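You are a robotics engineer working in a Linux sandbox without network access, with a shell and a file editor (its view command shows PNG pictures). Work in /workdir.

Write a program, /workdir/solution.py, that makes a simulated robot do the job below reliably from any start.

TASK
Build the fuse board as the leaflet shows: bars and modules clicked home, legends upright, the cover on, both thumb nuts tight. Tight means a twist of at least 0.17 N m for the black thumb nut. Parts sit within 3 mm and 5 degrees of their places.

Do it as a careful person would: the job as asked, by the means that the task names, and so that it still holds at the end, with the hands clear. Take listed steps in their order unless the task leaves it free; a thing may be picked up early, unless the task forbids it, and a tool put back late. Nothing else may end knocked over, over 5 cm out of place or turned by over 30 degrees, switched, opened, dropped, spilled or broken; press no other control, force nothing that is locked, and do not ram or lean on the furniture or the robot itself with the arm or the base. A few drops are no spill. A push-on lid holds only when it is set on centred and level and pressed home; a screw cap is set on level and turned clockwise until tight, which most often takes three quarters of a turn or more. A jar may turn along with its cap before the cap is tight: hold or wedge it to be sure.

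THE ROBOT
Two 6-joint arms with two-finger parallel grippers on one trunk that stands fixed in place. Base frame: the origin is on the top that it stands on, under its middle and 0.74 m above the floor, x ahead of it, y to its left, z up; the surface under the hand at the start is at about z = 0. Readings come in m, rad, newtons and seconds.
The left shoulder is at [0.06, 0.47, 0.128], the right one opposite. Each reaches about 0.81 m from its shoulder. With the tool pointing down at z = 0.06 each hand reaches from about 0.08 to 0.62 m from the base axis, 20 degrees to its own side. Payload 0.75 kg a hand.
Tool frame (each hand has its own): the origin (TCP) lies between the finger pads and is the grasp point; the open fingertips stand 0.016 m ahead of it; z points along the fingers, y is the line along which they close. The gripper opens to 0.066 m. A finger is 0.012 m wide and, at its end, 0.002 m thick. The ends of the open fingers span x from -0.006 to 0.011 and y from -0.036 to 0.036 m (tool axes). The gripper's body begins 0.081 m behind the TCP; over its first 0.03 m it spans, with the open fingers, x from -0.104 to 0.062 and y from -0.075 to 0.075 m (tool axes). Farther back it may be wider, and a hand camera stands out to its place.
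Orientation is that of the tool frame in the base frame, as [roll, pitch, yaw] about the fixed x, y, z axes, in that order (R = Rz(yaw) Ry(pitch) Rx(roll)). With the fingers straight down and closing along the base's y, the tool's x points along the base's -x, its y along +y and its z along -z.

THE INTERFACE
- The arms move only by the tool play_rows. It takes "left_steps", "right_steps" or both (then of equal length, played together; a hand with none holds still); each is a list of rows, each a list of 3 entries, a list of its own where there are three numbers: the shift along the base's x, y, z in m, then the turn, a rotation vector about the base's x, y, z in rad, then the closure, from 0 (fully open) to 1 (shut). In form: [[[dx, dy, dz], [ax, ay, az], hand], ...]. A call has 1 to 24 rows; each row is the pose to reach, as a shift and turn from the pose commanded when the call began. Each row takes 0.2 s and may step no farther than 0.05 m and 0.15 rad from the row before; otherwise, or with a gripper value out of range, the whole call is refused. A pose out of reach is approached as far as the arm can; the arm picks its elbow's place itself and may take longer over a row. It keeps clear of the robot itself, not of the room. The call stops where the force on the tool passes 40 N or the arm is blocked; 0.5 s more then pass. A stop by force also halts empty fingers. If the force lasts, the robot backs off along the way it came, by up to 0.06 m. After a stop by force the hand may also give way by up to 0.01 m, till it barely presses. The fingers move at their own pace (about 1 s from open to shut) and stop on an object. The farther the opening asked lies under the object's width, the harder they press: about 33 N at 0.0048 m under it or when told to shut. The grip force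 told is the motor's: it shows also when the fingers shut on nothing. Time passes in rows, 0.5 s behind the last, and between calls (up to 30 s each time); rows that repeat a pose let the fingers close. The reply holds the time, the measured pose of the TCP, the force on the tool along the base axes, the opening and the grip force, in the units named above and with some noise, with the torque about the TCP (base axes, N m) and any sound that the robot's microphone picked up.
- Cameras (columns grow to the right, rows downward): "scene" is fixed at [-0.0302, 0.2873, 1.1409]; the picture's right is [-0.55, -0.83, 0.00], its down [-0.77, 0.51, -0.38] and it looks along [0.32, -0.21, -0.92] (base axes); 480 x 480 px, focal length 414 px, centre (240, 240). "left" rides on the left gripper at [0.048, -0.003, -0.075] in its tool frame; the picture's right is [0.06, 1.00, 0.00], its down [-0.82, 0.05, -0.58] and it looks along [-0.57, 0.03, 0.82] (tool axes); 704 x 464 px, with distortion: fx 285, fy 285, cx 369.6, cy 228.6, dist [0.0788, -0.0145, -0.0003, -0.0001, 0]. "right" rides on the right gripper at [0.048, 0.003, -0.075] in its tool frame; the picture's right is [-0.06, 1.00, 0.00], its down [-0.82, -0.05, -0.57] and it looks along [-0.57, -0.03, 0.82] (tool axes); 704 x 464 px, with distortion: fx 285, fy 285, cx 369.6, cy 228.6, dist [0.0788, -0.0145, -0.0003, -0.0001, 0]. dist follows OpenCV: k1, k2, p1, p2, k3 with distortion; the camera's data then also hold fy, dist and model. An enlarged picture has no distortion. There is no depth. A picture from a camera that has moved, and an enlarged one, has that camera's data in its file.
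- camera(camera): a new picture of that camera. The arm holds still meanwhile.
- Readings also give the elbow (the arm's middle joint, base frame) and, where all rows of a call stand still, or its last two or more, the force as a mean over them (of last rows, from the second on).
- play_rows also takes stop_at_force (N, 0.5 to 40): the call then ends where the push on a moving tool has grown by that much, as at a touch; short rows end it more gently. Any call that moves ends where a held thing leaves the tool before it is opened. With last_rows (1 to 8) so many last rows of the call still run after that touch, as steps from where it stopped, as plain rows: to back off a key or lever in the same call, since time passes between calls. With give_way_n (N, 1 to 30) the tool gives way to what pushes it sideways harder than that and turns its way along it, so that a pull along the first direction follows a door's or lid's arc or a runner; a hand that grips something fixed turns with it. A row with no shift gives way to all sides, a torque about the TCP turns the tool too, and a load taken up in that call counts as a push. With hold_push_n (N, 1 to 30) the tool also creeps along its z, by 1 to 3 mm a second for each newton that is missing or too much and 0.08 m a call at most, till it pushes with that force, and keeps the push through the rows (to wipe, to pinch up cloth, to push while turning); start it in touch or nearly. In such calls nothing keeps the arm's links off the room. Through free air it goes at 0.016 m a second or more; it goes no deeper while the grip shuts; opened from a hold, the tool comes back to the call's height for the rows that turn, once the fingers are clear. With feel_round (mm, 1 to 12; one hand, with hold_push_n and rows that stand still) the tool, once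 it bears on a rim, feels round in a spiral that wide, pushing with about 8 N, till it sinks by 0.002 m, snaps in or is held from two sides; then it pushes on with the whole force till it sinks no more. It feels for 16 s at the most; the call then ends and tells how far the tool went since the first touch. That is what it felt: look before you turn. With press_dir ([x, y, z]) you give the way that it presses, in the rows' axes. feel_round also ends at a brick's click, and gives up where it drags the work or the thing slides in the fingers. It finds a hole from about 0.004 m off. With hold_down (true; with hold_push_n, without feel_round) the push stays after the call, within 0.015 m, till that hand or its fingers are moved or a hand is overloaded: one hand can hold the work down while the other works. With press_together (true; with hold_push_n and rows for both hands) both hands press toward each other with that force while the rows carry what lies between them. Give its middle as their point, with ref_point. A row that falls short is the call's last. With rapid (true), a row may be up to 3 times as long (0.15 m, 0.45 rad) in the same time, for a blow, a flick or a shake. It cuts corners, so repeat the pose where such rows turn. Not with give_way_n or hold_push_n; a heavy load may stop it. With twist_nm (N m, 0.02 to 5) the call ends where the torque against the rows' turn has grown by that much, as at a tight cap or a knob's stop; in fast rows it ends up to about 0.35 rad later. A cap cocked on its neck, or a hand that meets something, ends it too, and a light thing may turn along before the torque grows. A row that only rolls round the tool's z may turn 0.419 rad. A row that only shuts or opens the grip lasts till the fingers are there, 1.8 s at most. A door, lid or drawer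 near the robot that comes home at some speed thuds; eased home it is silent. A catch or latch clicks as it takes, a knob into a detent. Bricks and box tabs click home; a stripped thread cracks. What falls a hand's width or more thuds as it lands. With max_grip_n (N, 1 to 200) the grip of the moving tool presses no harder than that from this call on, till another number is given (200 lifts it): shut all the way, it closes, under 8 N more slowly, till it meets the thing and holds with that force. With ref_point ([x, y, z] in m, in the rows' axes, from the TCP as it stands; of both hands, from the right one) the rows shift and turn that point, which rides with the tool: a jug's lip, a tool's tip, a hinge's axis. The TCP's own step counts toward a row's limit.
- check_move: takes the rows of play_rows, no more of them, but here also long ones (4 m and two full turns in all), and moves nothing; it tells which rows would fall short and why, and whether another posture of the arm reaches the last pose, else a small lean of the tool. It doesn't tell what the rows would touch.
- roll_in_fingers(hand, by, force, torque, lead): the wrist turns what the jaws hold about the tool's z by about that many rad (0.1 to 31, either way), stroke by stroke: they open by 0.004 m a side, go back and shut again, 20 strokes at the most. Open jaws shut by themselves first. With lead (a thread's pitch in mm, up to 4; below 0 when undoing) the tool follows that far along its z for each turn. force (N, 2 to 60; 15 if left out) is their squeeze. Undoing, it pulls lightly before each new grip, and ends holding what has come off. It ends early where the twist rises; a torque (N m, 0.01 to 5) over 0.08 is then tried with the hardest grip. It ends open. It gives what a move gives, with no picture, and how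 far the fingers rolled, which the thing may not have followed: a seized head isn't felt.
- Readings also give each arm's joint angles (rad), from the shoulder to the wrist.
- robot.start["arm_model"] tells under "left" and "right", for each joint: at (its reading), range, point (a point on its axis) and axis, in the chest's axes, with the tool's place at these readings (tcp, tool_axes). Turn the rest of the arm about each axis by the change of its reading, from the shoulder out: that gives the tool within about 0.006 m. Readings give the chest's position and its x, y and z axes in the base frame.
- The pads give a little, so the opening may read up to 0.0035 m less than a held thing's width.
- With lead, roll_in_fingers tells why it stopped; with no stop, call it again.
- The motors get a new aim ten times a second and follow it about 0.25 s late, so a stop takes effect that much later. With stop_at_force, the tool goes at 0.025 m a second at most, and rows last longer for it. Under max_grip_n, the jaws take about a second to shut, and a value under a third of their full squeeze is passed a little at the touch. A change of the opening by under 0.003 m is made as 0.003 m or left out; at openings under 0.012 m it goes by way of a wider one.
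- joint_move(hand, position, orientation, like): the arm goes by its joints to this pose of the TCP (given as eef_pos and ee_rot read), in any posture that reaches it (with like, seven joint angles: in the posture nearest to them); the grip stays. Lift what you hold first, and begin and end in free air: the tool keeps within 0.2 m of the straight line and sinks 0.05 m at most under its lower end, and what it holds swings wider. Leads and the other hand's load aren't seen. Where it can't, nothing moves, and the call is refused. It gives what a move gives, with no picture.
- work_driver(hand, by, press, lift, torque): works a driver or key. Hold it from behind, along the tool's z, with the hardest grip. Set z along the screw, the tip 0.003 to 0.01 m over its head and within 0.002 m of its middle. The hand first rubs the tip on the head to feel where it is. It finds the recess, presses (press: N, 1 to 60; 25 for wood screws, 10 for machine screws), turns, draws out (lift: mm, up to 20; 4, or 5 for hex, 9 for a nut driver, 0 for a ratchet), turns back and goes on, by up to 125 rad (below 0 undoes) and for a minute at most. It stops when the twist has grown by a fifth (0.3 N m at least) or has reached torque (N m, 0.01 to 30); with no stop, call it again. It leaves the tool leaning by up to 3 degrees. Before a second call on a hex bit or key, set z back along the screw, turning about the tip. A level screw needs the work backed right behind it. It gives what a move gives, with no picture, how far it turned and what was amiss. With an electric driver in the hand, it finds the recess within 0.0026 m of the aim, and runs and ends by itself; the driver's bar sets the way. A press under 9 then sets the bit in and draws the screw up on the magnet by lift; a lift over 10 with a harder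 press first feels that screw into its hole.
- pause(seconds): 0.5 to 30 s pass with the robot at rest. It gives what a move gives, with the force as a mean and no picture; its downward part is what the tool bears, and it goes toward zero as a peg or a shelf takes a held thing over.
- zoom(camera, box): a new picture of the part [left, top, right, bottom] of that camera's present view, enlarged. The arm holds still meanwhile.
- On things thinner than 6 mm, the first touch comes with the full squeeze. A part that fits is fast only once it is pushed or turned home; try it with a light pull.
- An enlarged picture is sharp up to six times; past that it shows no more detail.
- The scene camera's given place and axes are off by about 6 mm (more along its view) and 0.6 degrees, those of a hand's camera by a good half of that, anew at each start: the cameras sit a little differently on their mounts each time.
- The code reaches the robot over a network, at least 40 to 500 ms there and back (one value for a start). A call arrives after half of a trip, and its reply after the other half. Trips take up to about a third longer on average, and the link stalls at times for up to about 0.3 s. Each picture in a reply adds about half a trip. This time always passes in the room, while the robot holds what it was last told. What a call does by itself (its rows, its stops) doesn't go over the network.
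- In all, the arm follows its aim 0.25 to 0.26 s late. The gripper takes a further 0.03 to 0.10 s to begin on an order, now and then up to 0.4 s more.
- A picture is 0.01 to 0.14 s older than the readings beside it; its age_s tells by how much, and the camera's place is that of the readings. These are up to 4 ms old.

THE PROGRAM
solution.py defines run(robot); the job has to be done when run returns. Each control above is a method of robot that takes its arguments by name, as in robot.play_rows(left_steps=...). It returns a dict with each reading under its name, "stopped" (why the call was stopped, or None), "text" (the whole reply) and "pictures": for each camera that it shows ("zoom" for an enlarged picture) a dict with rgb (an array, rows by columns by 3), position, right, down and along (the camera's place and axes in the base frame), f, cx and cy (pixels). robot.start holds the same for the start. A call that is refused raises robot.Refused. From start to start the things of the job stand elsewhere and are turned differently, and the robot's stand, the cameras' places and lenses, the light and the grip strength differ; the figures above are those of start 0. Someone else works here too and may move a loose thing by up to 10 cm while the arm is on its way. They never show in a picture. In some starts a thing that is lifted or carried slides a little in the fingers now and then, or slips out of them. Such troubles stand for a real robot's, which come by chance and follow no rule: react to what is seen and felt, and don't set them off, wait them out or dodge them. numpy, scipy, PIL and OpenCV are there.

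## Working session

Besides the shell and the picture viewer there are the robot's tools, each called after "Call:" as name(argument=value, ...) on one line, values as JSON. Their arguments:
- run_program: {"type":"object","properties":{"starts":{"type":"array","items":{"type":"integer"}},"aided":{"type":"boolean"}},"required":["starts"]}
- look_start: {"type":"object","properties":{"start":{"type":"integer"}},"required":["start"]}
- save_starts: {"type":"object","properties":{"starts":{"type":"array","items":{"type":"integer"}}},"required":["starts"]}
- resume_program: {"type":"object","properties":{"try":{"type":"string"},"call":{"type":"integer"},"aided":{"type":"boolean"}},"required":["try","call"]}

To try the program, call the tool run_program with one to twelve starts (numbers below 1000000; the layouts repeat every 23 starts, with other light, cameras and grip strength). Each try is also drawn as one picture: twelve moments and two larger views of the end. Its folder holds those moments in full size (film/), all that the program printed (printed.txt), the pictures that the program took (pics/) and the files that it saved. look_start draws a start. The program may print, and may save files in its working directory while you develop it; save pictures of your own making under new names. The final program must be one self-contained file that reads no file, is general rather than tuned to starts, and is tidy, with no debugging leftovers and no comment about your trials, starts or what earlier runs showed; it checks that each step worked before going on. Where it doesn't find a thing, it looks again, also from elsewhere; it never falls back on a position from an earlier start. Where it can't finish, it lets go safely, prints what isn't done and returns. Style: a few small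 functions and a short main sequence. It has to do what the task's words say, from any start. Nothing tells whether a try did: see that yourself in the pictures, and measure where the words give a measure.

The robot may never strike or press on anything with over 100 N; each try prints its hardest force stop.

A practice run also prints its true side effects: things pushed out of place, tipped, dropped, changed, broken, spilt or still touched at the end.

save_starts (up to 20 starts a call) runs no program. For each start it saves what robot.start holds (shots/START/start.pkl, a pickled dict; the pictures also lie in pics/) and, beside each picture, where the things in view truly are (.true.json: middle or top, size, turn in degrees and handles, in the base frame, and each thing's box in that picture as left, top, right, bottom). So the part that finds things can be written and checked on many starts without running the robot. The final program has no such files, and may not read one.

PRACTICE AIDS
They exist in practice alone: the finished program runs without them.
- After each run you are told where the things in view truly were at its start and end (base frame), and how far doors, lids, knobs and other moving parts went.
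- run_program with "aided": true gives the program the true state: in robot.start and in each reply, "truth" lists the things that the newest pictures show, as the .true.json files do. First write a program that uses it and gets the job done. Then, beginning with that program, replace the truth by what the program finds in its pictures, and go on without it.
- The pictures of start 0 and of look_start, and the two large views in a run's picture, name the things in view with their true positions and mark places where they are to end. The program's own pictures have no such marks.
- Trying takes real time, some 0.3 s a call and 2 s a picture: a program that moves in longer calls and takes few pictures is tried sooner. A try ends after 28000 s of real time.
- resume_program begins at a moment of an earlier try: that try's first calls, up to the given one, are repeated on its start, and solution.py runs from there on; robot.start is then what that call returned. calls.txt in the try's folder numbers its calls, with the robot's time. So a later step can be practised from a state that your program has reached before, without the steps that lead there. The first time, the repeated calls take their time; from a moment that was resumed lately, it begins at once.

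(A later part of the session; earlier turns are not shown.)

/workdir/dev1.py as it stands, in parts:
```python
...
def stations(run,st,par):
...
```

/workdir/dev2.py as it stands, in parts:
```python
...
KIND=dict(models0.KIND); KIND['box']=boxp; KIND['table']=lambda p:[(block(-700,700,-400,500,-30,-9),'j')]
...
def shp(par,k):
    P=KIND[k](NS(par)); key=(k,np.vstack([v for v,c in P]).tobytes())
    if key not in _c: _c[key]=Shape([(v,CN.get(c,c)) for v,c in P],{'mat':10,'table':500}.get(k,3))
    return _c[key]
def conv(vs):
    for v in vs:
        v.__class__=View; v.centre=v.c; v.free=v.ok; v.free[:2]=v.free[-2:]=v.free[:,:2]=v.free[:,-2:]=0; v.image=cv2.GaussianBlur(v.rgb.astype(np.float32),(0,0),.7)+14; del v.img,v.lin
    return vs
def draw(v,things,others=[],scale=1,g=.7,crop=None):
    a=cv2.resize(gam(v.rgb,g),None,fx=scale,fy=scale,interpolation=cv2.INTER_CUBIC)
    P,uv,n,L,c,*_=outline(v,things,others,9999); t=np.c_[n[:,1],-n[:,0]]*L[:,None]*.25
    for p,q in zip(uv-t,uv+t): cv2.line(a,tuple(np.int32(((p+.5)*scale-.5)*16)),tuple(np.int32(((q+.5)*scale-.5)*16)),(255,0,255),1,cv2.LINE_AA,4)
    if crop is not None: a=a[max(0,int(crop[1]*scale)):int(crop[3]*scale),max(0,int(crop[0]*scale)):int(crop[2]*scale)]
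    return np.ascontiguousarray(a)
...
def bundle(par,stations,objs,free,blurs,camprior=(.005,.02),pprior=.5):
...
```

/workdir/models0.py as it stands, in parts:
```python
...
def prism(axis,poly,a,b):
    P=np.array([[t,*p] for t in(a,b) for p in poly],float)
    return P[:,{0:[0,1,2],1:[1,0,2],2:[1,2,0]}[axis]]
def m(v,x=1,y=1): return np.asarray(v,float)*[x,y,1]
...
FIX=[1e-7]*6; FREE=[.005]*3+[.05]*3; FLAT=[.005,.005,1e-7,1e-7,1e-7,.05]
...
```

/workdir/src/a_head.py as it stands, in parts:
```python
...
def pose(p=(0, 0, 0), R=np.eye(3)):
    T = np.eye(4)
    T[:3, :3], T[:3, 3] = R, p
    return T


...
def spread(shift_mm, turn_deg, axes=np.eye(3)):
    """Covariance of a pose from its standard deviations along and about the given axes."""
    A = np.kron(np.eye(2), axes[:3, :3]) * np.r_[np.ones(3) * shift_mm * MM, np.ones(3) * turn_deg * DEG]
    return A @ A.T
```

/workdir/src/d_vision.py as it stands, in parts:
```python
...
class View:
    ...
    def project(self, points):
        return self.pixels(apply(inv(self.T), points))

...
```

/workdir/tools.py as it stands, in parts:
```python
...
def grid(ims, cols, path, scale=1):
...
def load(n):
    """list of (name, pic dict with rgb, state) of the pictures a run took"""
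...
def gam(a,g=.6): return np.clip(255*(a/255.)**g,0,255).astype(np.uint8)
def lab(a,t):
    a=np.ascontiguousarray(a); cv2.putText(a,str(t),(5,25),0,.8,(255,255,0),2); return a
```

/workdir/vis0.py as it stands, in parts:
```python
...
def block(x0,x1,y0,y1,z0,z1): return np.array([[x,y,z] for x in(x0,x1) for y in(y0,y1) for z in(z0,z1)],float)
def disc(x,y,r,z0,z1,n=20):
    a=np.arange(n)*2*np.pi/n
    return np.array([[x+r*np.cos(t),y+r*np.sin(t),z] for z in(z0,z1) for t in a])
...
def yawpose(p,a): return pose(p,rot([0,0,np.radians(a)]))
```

View /workdir/v/a.png

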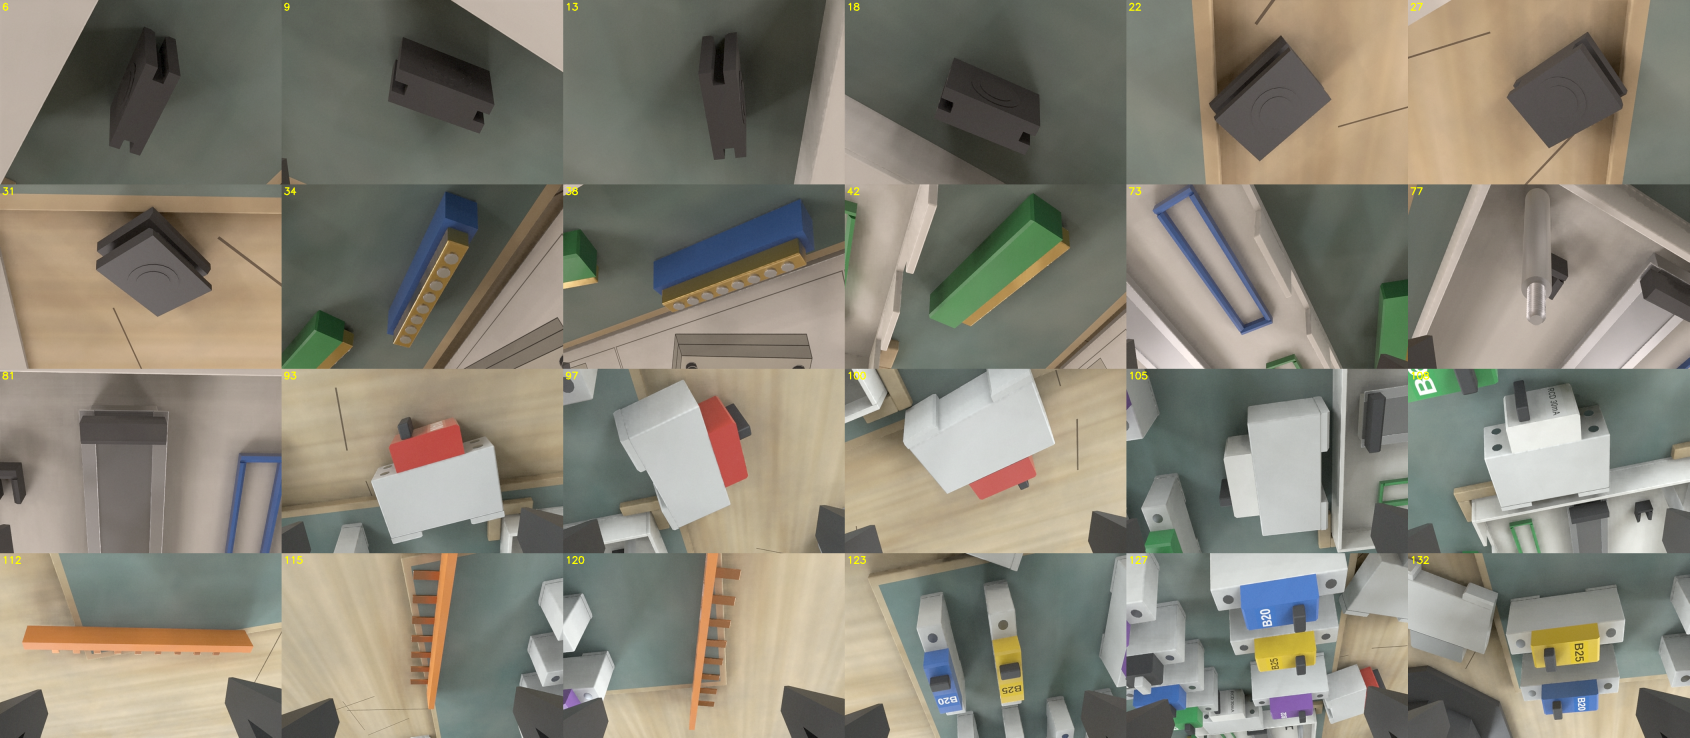

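View /workdir/v/b.png

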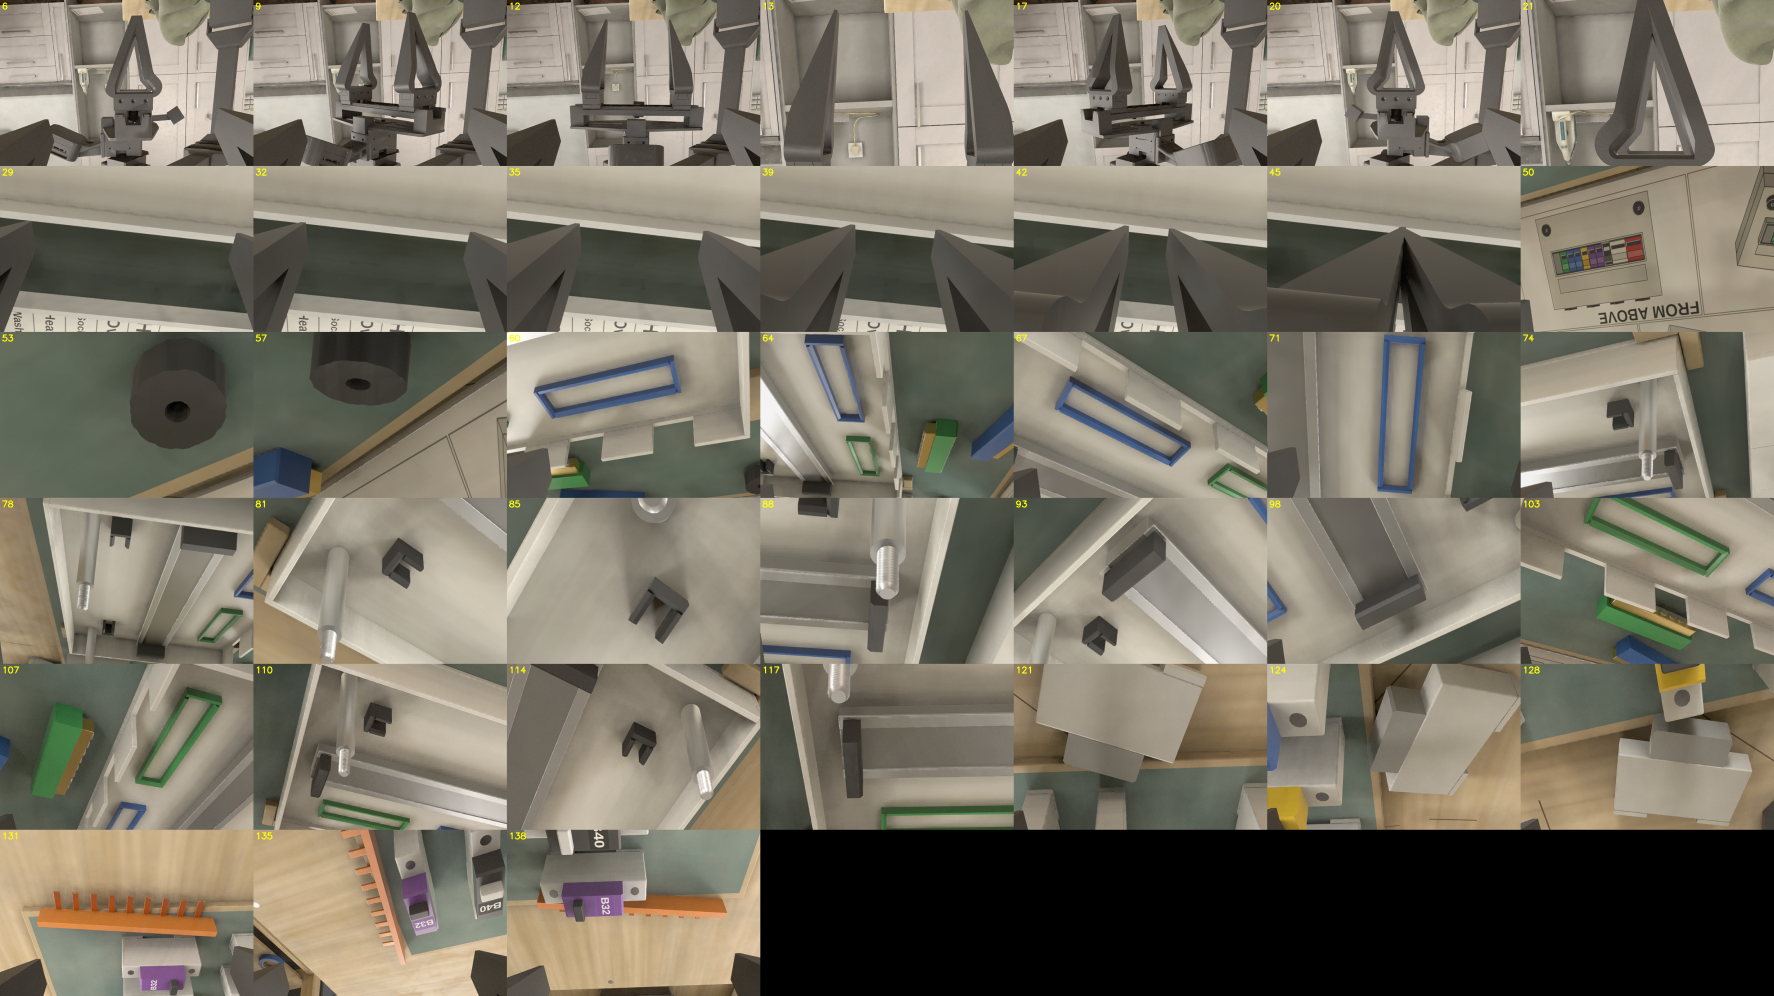

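```bash
cd /workdir; export OMP_NUM_THREADS=1; cat > t8.py <<'E'
from tools import *
D={d['id']:d for d in load(5)}
def c(i,x0,y0,x1,y1,g=.5): return lab(cv2.resize(gam(D[i]['rgb'],g)[y0:y1,x0:x1],(560,560),interpolation=cv2.INTER_CUBIC),i)
grid([c(6,200,50,550,400),c(9,240,50,560,370),c(13,220,60,570,410),c(18,220,110,520,410),c(22,190,70,540,420),c(31,210,30,550,370)],3,'v/a.png',1)
grid([lab(gam(D[i]['rgb'],.8),i) for i in (34,38,97,100,108,115)],3,'v/b.png',.9)
E
python t8.py
```

```text
(no output)
```

View /workdir/v/a.png

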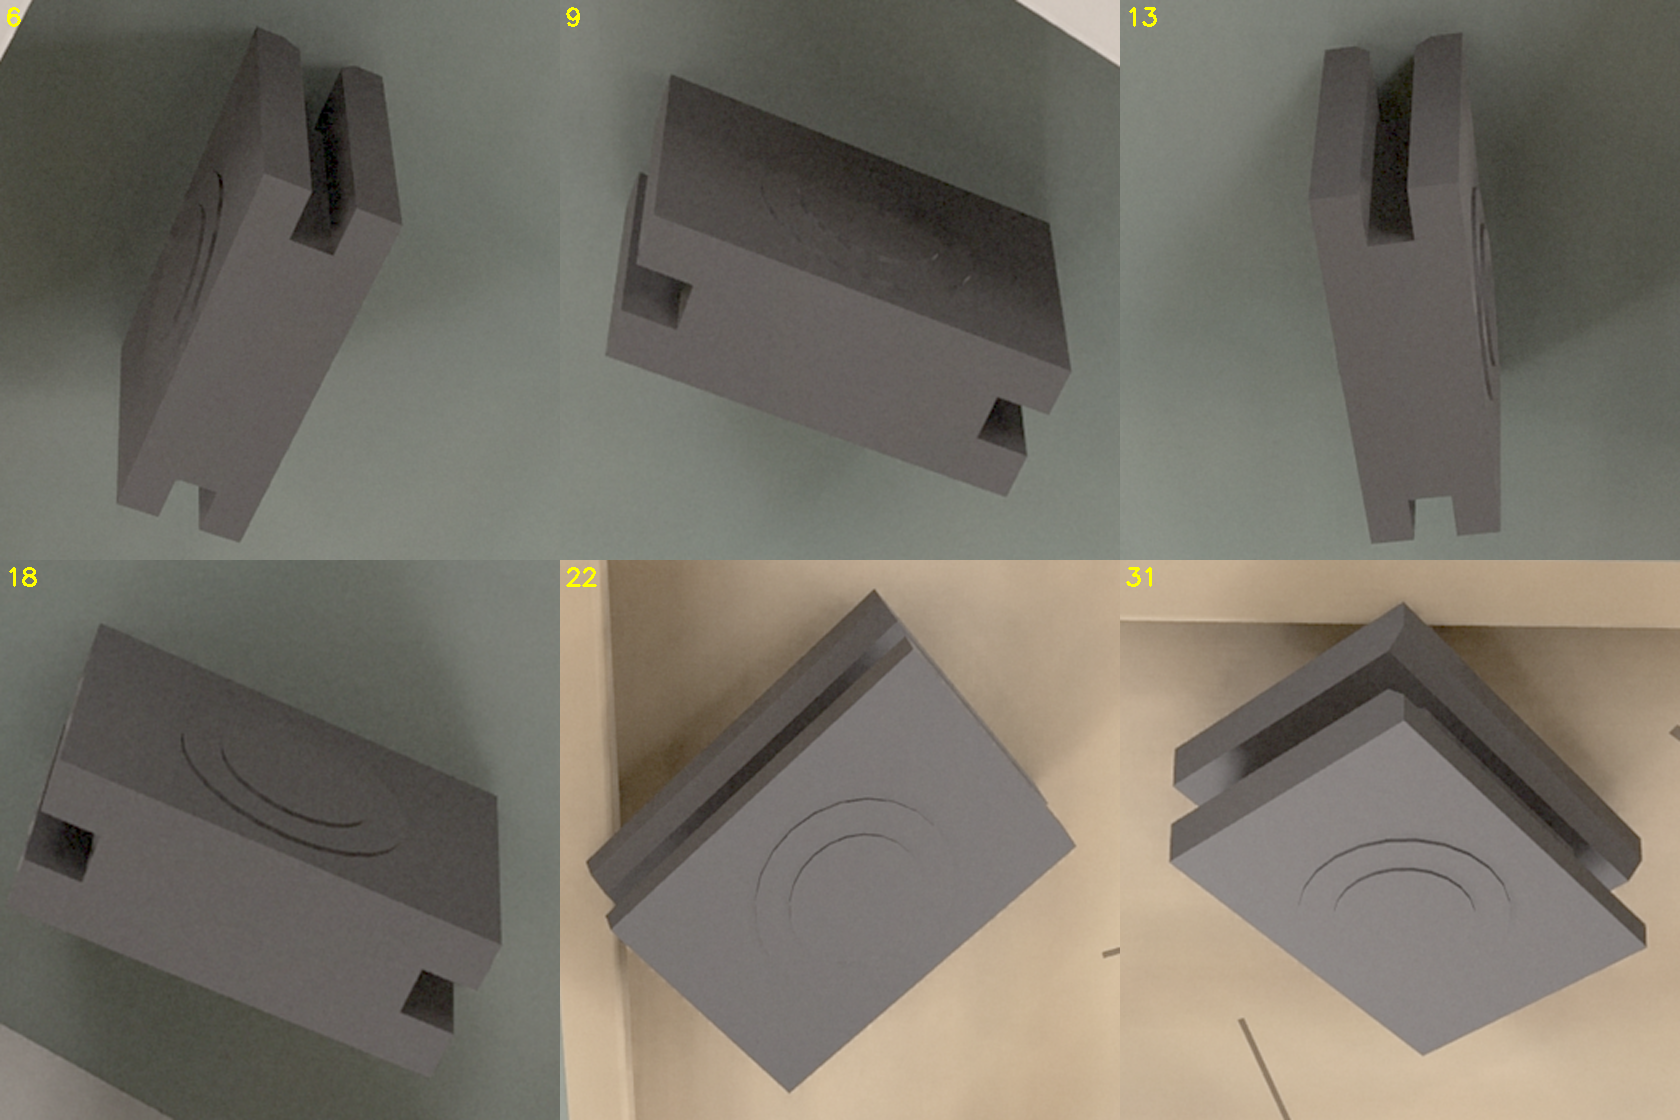

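View /workdir/v/b.png

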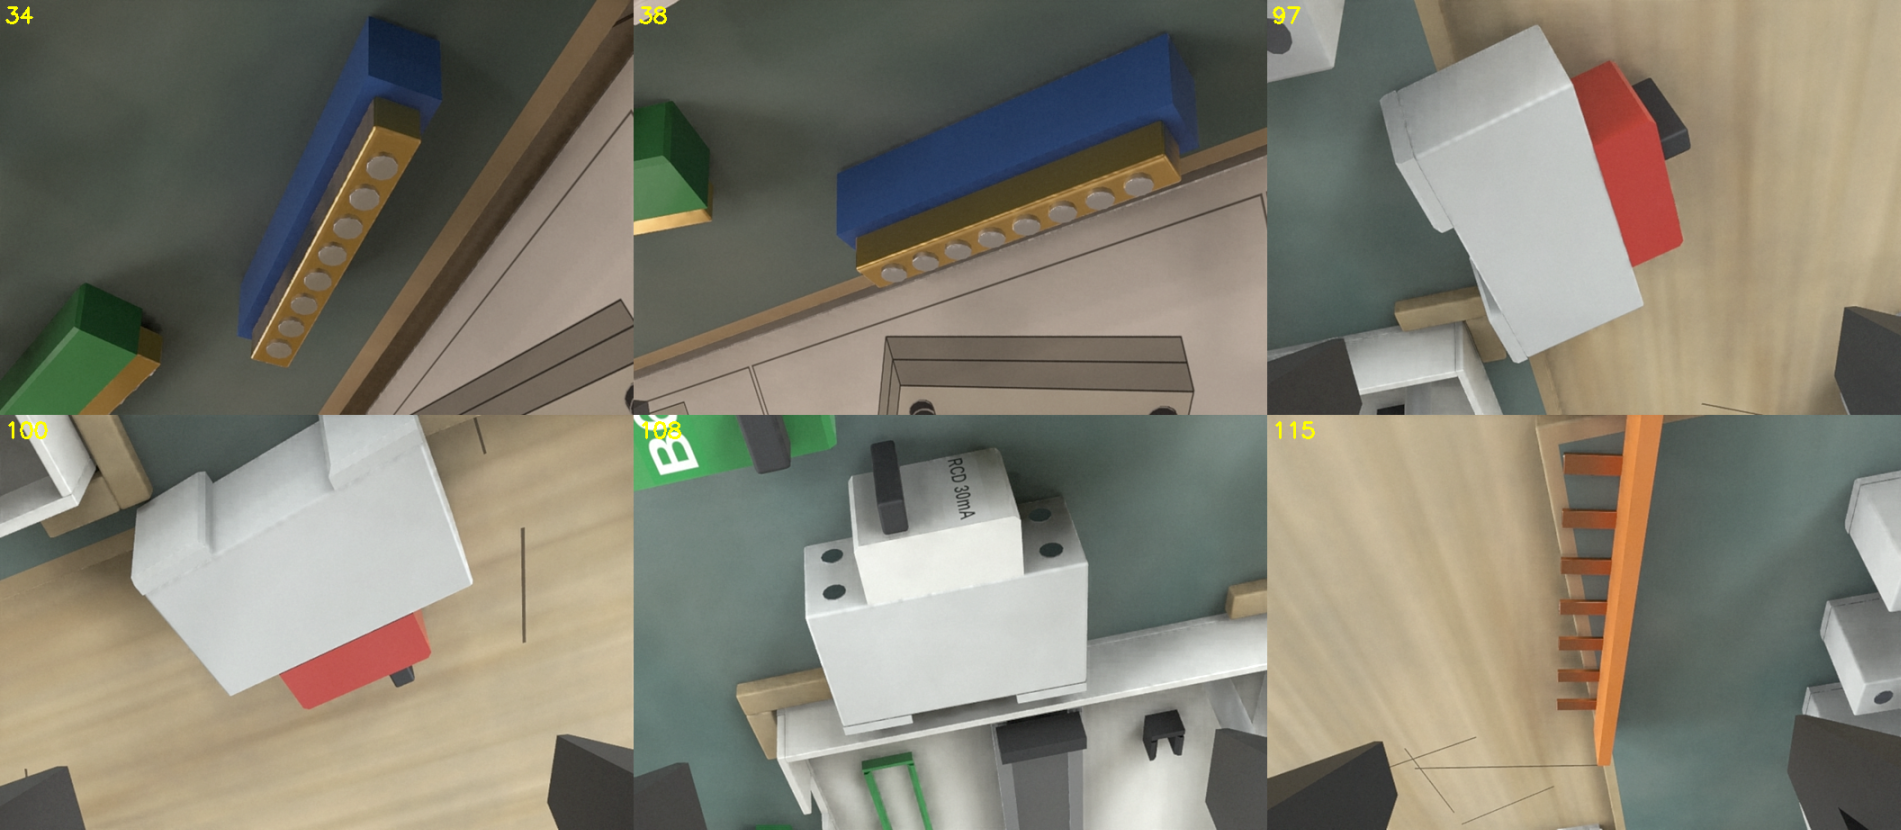

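```bash
cd /workdir; export OMP_NUM_THREADS=1; cat >> dev2.py <<'E'
def modulep(p,wide=False,lever='k',col='c'):
    a,n,l=(p.Ma,p.Mna,p.Mla) if wide else (p.ma,p.mna,p.mla)
    foot=np.vstack([block(-a,a,p.mf,p.mb_,p.mfc,p.mz0),block(-a+p.mfx,a-p.mfx,p.mf+p.mfy,p.mb_,0,.01)])
    o=[(block(-a,a,-p.mb_,p.mb_,p.mz0,p.mz1),'w'),(foot,'w'),(m(foot,1,-1),'w'),(block(-n,n,-p.mn,p.mn,p.mz1,p.mz2),col)]
    o+=[(disc(x,y,p.msr,p.mz1,p.mz1+.2,12),'h') for x in((-9,9) if wide else (0,)) for y in(-p.msy,p.msy)]*(lever is not None)
    return o+[(block(-l,l,p.ml0,p.ml1,p.mz2,76),lever)]*(lever is not None)
for c in('red','white'): KIND[c]=lambda p,c=c:modulep(p,True,'k',c)
for c in('black','purple','yellow','blue','green'): KIND[c]=lambda p,c=c:modulep(p,False,'w' if c=='black' else 'k',c)
KIND['grey']=lambda p:modulep(p,False,None,'grey')
def grommetp(p):
    pl=prism(0,[(p.gg,p.gh),(p.gb,p.gh),(p.gb,0),(p.gg+p.gfy,0),(p.gg,p.gfz)],-p.ga,p.ga)
    return [(pl,'k'),(m(pl,1,-1),'k'),(prism(1,[(-p.gc,p.gh),(p.gc,p.gh),(p.gc,p.gz+p.gcz),(p.gc-p.gcx,p.gz),(-p.gc+p.gcx,p.gz),(-p.gc,p.gz+p.gcz)],-p.gg,p.gg),'k')]
KIND['grommet']=grommetp
def barp(p,c): return [(np.vstack([block(-p.ba,p.ba,-p.bb,p.bb,p.bc,p.bh),block(-p.ba+p.bcx,p.ba-p.bcx,-p.bb+p.bcy,p.bb-p.bcy,0,.01)]),c),(block(-p.bsa,p.bsa,-p.bsb,p.bsb,p.bh,p.bsh),'y')]
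KIND['bluebar']=lambda p:barp(p,'blue'); KIND['greenbar']=lambda p:barp(p,'green')
KIND['busbar']=lambda p:[(block(-p.ua,p.ua,-p.ub,p.ub,0,p.uh),'o')]+[(block(i*p.ut-p.uw,i*p.ut+p.uw,p.ub,p.uy2,p.uz,p.uz2),'u') for i in range(-4,5)]
KIND['nut']=lambda p:[(disc(0,0,p.nr,0,p.nh,12),'k'),(disc(0,0,p.ni,p.nh,p.nh+.05,12),'h')]
NEW=dict(mfc=2,mfx=1,mfy=2,msr=3,msy=32,gfy=1.5,gfz=3,gcz=1.5,gcx=1.5,bcx=1.2,bcy=1.2,ub=3,uy2=22,uz=12,uz2=13.5)
E
cat > t9.py <<'E'
from dev2 import *; import time
par,cf=pickle.load(open('boxcams3.pkl','rb')); par.update(NEW)
B=yawpose([.305,.045,.009],-90)
K={vs[1].id:conv(vs) for vs in dev1.stations(5,20,par)+dev1.stations(7,13,par) if len(vs)>1}
for s in (20,13):
    T={}
    for c in ('scene','left','right'):
        for t in json.load(open(f'shots/{s}/pics/000_{c}.true.json'))['things']: T[tuple(t['centre'])]=t
    print(s,[(t['name'],t['centre'],t['yaw'],t['tilt']) for t in T.values()])
E
python t9.py
```

```text
20 [('slide-in grommet', [0.534, 0.306, 0.011], 41.0, 98), ('slide-in grommet', [0.498, 0.368, 0.021], 121.0, 0), ('slide-in grommet', [0.437, 0.382, 0.021], 176.0, 0), ('slide-in grommet', [0.432, 0.259, 0.021], 99.0, 0), ('orange busbar', [0.504, -0.361, 0.021], -102.0, 0), ('fuse board cover', [0.305, 0.345, 0.033], -90.0, 0), ('blue neutral bar', [0.48, 0.101, 0.021], -90.0, 0), ('green earth bar', [0.439, 0.009, 0.016], 74.0, 90), ('red main switch', [0.162, -0.146, 0.023], 180.0, 100), ('white trip switch', [0.331, -0.141, 0.027], -113.0, 90), ('black breaker', [0.37, -0.318, 0.047], -90.0, 0), ('purple breaker', [0.245, -0.22, 0.047], -90.0, 0), ('purple breaker', [0.37, -0.367, 0.047], -90.0, 0), ('yellow breaker', [0.245, -0.318, 0.047], -90.0, 0), ('blue breaker', [0.37, -0.269, 0.047], -90.0, 0), ('blue breaker', [0.245, -0.367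, 0.047], -90.0, 0)]
13 [('slide-in grommet', [0.435, 0.395, 0.021], 147.0, 0), ('slide-in grommet', [0.432, 0.442, 0.021], -9.0, 0), ('slide-in grommet', [0.522, 0.34, 0.019], 149.0, 27), ('slide-in grommet', [0.448, 0.231, 0.021], 23.0, 0), ('orange busbar', [0.402, -0.413, 0.021], 174.0, 0), ('fuse board cover', [0.305, 0.345, 0.033], -90.0, 0), ('blue neutral bar', [0.485, 0.046, 0.016], 73.0, 90), ('green earth bar', [0.432, 0.013, 0.016], -95.0, 90), ('red main switch', [0.245, -0.155, 0.047], -90.0, 0), ('white trip switch', [0.37, -0.155, 0.047], -90.0, 0), ('black breaker', [0.37, -0.318, 0.047], -90.0, 0), ('purple breaker', [0.245, -0.22, 0.047], -90.0, 0), ('purple breaker', [0.37, -0.367, 0.047], -90.0, 0), ('yellow breaker', [0.245, -0.318, 0.047], -90.0, 0), ('blue breaker', [0.37, -0.269, 0.047], -90.0, 0), ('blue breaker', [0.245, -0.367, 0.047], -90.0, 0)]
```

```bash
cd /workdir; export OMP_NUM_THREADS=1; cat > t9.py <<'E'
from dev2 import *; import time
par,cf=pickle.load(open('boxcams3.pkl','rb')); par.update(NEW)
B=yawpose([.305,.045,.009],-90)
K={vs[1].id:conv(vs) for vs in dev1.stations(5,20,par)+dev1.stations(7,13,par) if len(vs)>1}
G1,G2,G3=[.437,.382,.021],[.432,.259,.021],[.534,.306,.011]
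J=[((5,6),'grommet',[G1,G2,[.498,.368,.021]],0),((5,9),'grommet',[G1,G2],0),((5,13),'grommet',[G1,G2],0),((5,18),'grommet',[G1,G2],0),((5,22),'grommet',[G3],1),((5,27),'grommet',[G3],1),((5,31),'grommet',[G3],1),
 ((5,34),'bluebar',[[.48,.101,.021]],0),((5,38),'bluebar',[[.48,.101,.021]],0),((5,42),'greenbar',[[.439,.009,.016]],1),((7,107),'greenbar',[[.432,.013,.016]],1),
 ((5,93),'red',[[.162,-.146,.023]],1),((5,97),'red',[[.162,-.146,.023]],1),((5,100),'red',[[.162,-.146,.023]],1),((5,105),'white',[[.331,-.141,.027]],1),((5,108),'white',[[.331,-.141,.027]],1),
 ((5,112),'busbar',[[.504,-.361,.021]],0),((5,115),'busbar',[[.504,-.361,.021]],0),((5,120),'busbar',[[.504,-.361,.021]],0),((7,131),'busbar',[[.402,-.413,.021]],0),((7,135),'busbar',[[.402,-.413,.021]],0),
 ((5,123),'yellow',[[.245,-.318,.047]],0),((5,127),'blue',[[.245,-.367,.047]],0),((5,132),'yellow',[[.245,-.318,.047]],0),((7,138),'purple',[[.37,-.367,.047]],0),
 ((7,121),'grey',[[.17,-.3,.009]],1),((7,124),'grey',[[.17,-.3,.009]],1),((7,128),'grey',[[.17,-.3,.009]],1),((7,53),'nut',[[.475,.17,.016]],0),((7,57),'nut',[[.475,.17,.016]],0)]
out=[];ims=[]
oth=[(shp(par,'mat'),B),(shp(par,'table'),B)]
for id_,kind,cs,lie in J:
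    vs=K[id_]; sh=shp(par,kind); v=vs[0]; best=[]
    c=min(cs,key=lambda c:np.linalg.norm(vs[1].project(np.array([c]))[0]-[352,230]))
    for yaw in (np.arange(0,360 if kind not in('grommet','nut') or lie else 180,15) if kind!='nut' else [0,15]):
        for R0 in ([np.eye(3)] if not lie else [rot(X*np.pi/2)] if 'bar' in kind or kind=='grommet' else [rot(Y*np.pi/2),rot(-Y*np.pi/2)]):
            R=rot(Z*yaw*DEG)@R0; F=pose(c,R); th=[(sh,pose(c-R@sh.middle,R))]
            F2,cov,s=fit([v],th,oth,F,spread([8,8,6],[4,4,7]),2); best.append((s,F2))
    best.sort(key=lambda a:-a[0]); b2=[]
    for s,F in best[:5]:
        F2,cov,s=fit(vs,[(sh,F@pose(-sh.middle))],oth,F,spread(3,3),3); b2.append((s,F2))
    s,F=max(b2,key=lambda a:a[0]); T=F@pose(-sh.middle); out.append((id_,kind,T)); print(id_,kind,np.round([b[0] for b in b2],2),flush=True)
    ims.append(lab(draw(vs[1],[(sh,T)]),id_))
pickle.dump(out,open('parts0.pkl','wb'))
grid(ims,6,'v/a.png',.45)
E
time python t9.py
```

```text
(5, 6) grommet [0.55 0.54 0.21 0.16 0.13]
(5, 9) grommet [0.62 0.63 0.63 0.26 0.2 ]
(5, 13) grommet [0.44 0.26 0.32 0.16 0.21]
(5, 18) grommet [0.43 0.41 0.31 0.22 0.21]
(5, 22) grommet [0.47 0.47 0.43 0.44 0.47]
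(5, 27) grommet [0.53 0.43 0.32 0.44 0.3 ]
(5, 31) grommet [0.56 0.36 0.55 0.55 0.57]
(5, 34) bluebar [0.44 0.44 0.45 0.45 0.45]
(5, 38) bluebar [0.44 0.44 0.42 0.42 0.41]
(5, 42) greenbar [0.41 0.42 0.41 0.4  0.2 ]
(7, 107) greenbar [0.38 0.38 0.38 0.18 0.18]
(5, 93) red [0.42 0.4  0.42 0.4  0.42]
(5, 97) red [0.46 0.44 0.46 0.47 0.45]
(5, 100) red [0.45 0.41 0.43 0.41 0.44]
(5, 105) white [0.48 0.47 0.48 0.44 0.44]
(5, 108) white [0.46 0.46 0.46 0.45 0.44]
(5, 112) busbar [0.32 0.36 0.36 0.36 0.24]
(5, 115) busbar [0.41 0.41 0.29 0.24 0.22]
(5, 120) busbar [0.45 0.45 0.24 0.29 0.45]
(7, 131) busbar [0.39 0.39 0.4  0.39 0.33]
(7, 135) busbar [0.25 0.25 0.15 0.19 0.12]
(5, 123) yellow [0.36 0.35 0.35 0.35 0.35]
(5, 127) blue [0.46 0.46 0.46 0.43 0.41]
(5, 132) yellow [0.48 0.48 0.44 0.44 0.47]
(7, 138) purple [0.42 0.42 0.42 0.38 0.38]
(7, 121) grey [0.21 0.21 0.2  0.2  0.18]
(7, 124) grey [0.34 0.34 0.34 0.34 0.18]
(7, 128) grey [0.34 0.34 0.19 0.19 0.15]
(7, 53) nut [0.27 0.28]
(7, 57) nut [0.09 0.11]
real	0m45.373s
user	0m44.319s
sys	0m1.224s
```

View /workdir/v/a.png

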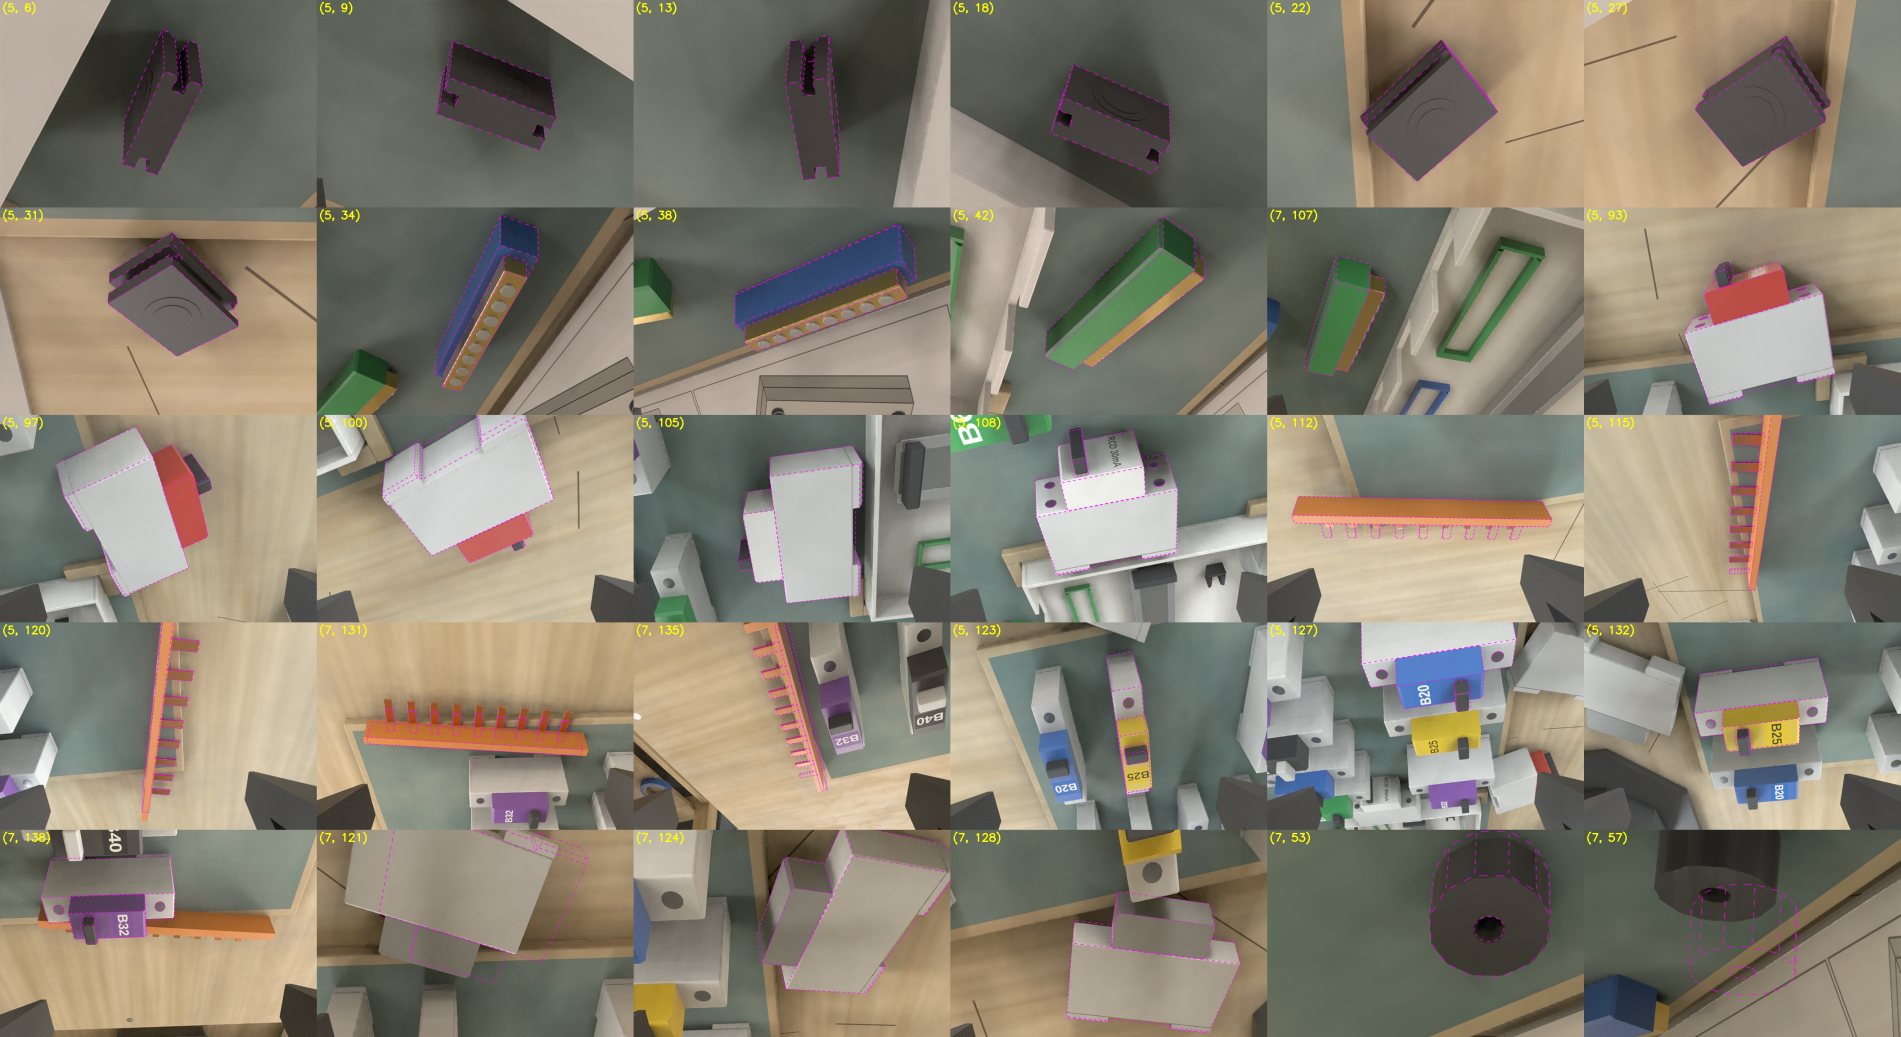

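```bash
cd /workdir; export OMP_NUM_THREADS=1; cat >> dev2.py <<'E'
KIND['busbar']=lambda p:[(block(-p.ua,p.ua,-p.ub,p.ub,0,p.uh),'o')]+[(block(i*p.ut-p.uw+p.uo,i*p.ut+p.uw+p.uo,p.ub,p.uy2,p.uz,p.uz2),'u') for i in range(-4,5)]
NEW['uo']=0
E
cat > t10.py <<'E'
from dev2 import *; import time
par,cf=pickle.load(open('boxcams3.pkl','rb')); par.update(NEW)
B=yawpose([.305,.045,.009],-90)
K={vs[1].id:conv(vs) for vs in dev1.stations(5,20,par)+dev1.stations(7,13,par) if len(vs)>1}
O=[o for o in pickle.load(open('parts0.pkl','rb')) if o[0] not in((7,121),(7,57))]
def go(kinds,free,skip=()):
    S=[o for o in O if o[1] in kinds and o[0] not in skip]
    objs=[[o[1],o[2],FREE] for o in S]+[['mat',B,FIX],['table',B,FIX]]
    n=len(S)
    import dev2
    bundle(par,[(K[o[0]],[i,n+1]) for i,o in enumerate(S)],objs,free.split(),[2,2,1.5,1.5,1,1,.7,.7,.5,.5],camprior=(1e-7,1e-7),pprior=.5)
    return [lab(draw(K[o[0]][1],[(shp(par,o[1]),ob[1])]),o[0]) for o,ob in zip(S,objs)]
a=go(['grommet'],'gb gh gc gg gz gfy gfz gcz gcx')
b=go(['bluebar','greenbar'],'bb bh bc bcx bcy bsa bsb bsh')
c=go(['red','white','yellow','blue','purple','grey'],'ma Ma mf mz0 mz1 mz2 mn mna Mna ml0 ml1 mla Mla mfc mfx mfy msr msy')
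n=go(['nut'],'nh ni')
pickle.dump(par,open('par4.pkl','wb'))
grid([a[0],a[6],b[0],c[2],c[4],n[0]],3,'v/a.png',.9)
grid([K[i][1].rgb for i in((7,131),(5,120),(7,135),(5,112))],2,'v/b.png',1.2)
E
time python t10.py
```

```text
rms 0.237 weight 962
gb=6.02 gh=24.82 gc=12.52 gg=1.96 gz=4.24(0.46) gfy=0.33 gfz=1.71(0.45) gcz=1.74(0.46) gcx=1.50(0.50)
rms 0.312 weight 755
bb=7.23 bh=16.69 bc=0.92 bcx=0.78(0.15) bcy=1.35 bsa=34.85 bsb=4.43 bsh=24.79
rms 0.264 weight 2154
ma=8.69 Ma=17.54 mf=17.96 mz0=5.53 mz1=49.24 mz2=67.40 mn=22.54 mna=8.79 Mna=17.80 ml0=-13.96 ml1=-7.14 mla=6.45 Mla=15.43(0.12) mfc=1.42 mfx=1.48 mfy=1.52(0.12) msr=3.50 msy=32.08
rms 0.444 weight 79
nh=11.44(0.11) ni=3.20
real	0m10.634s
user	0m9.684s
sys	0m1.230s
```

View /workdir/v/a.png

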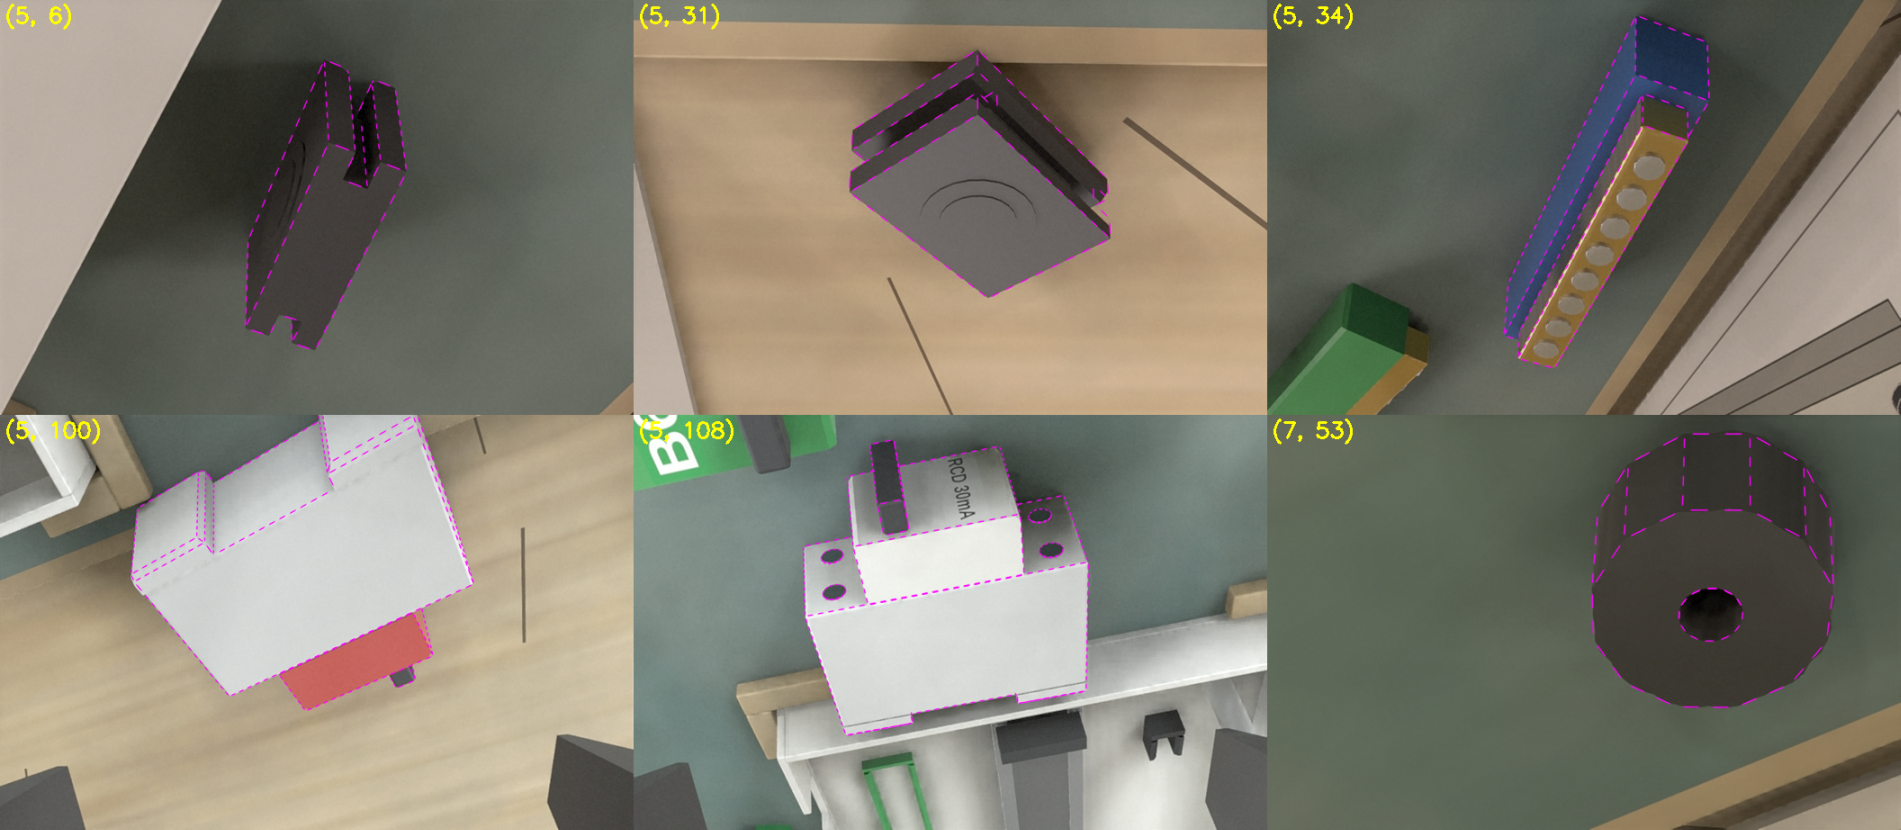

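View /workdir/v/b.png

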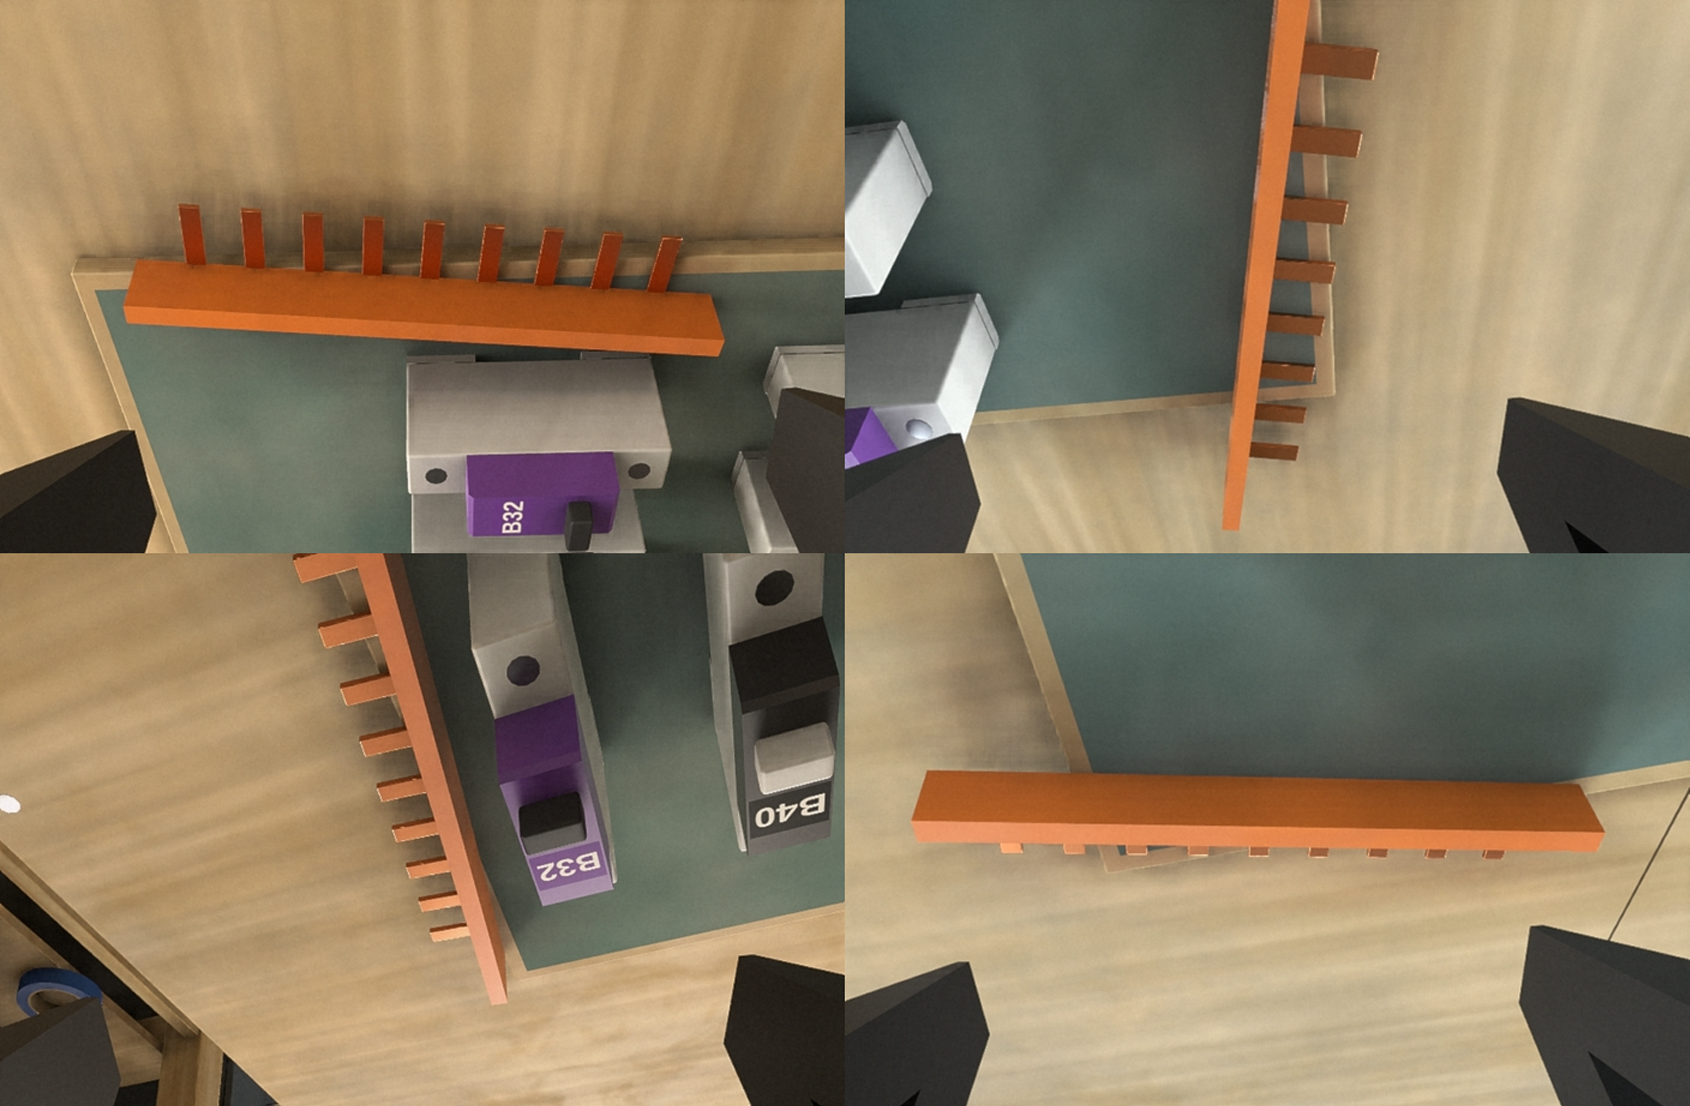

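```bash
cd /workdir; export OMP_NUM_THREADS=1; cat > t8.py <<'E'
from tools import *
D=load(4)
grid([lab(gam(d['rgb'],.8),d['id']) for d in D],8,'v/a.png',.33)
E
python t8.py
```

```text
(no output)
```

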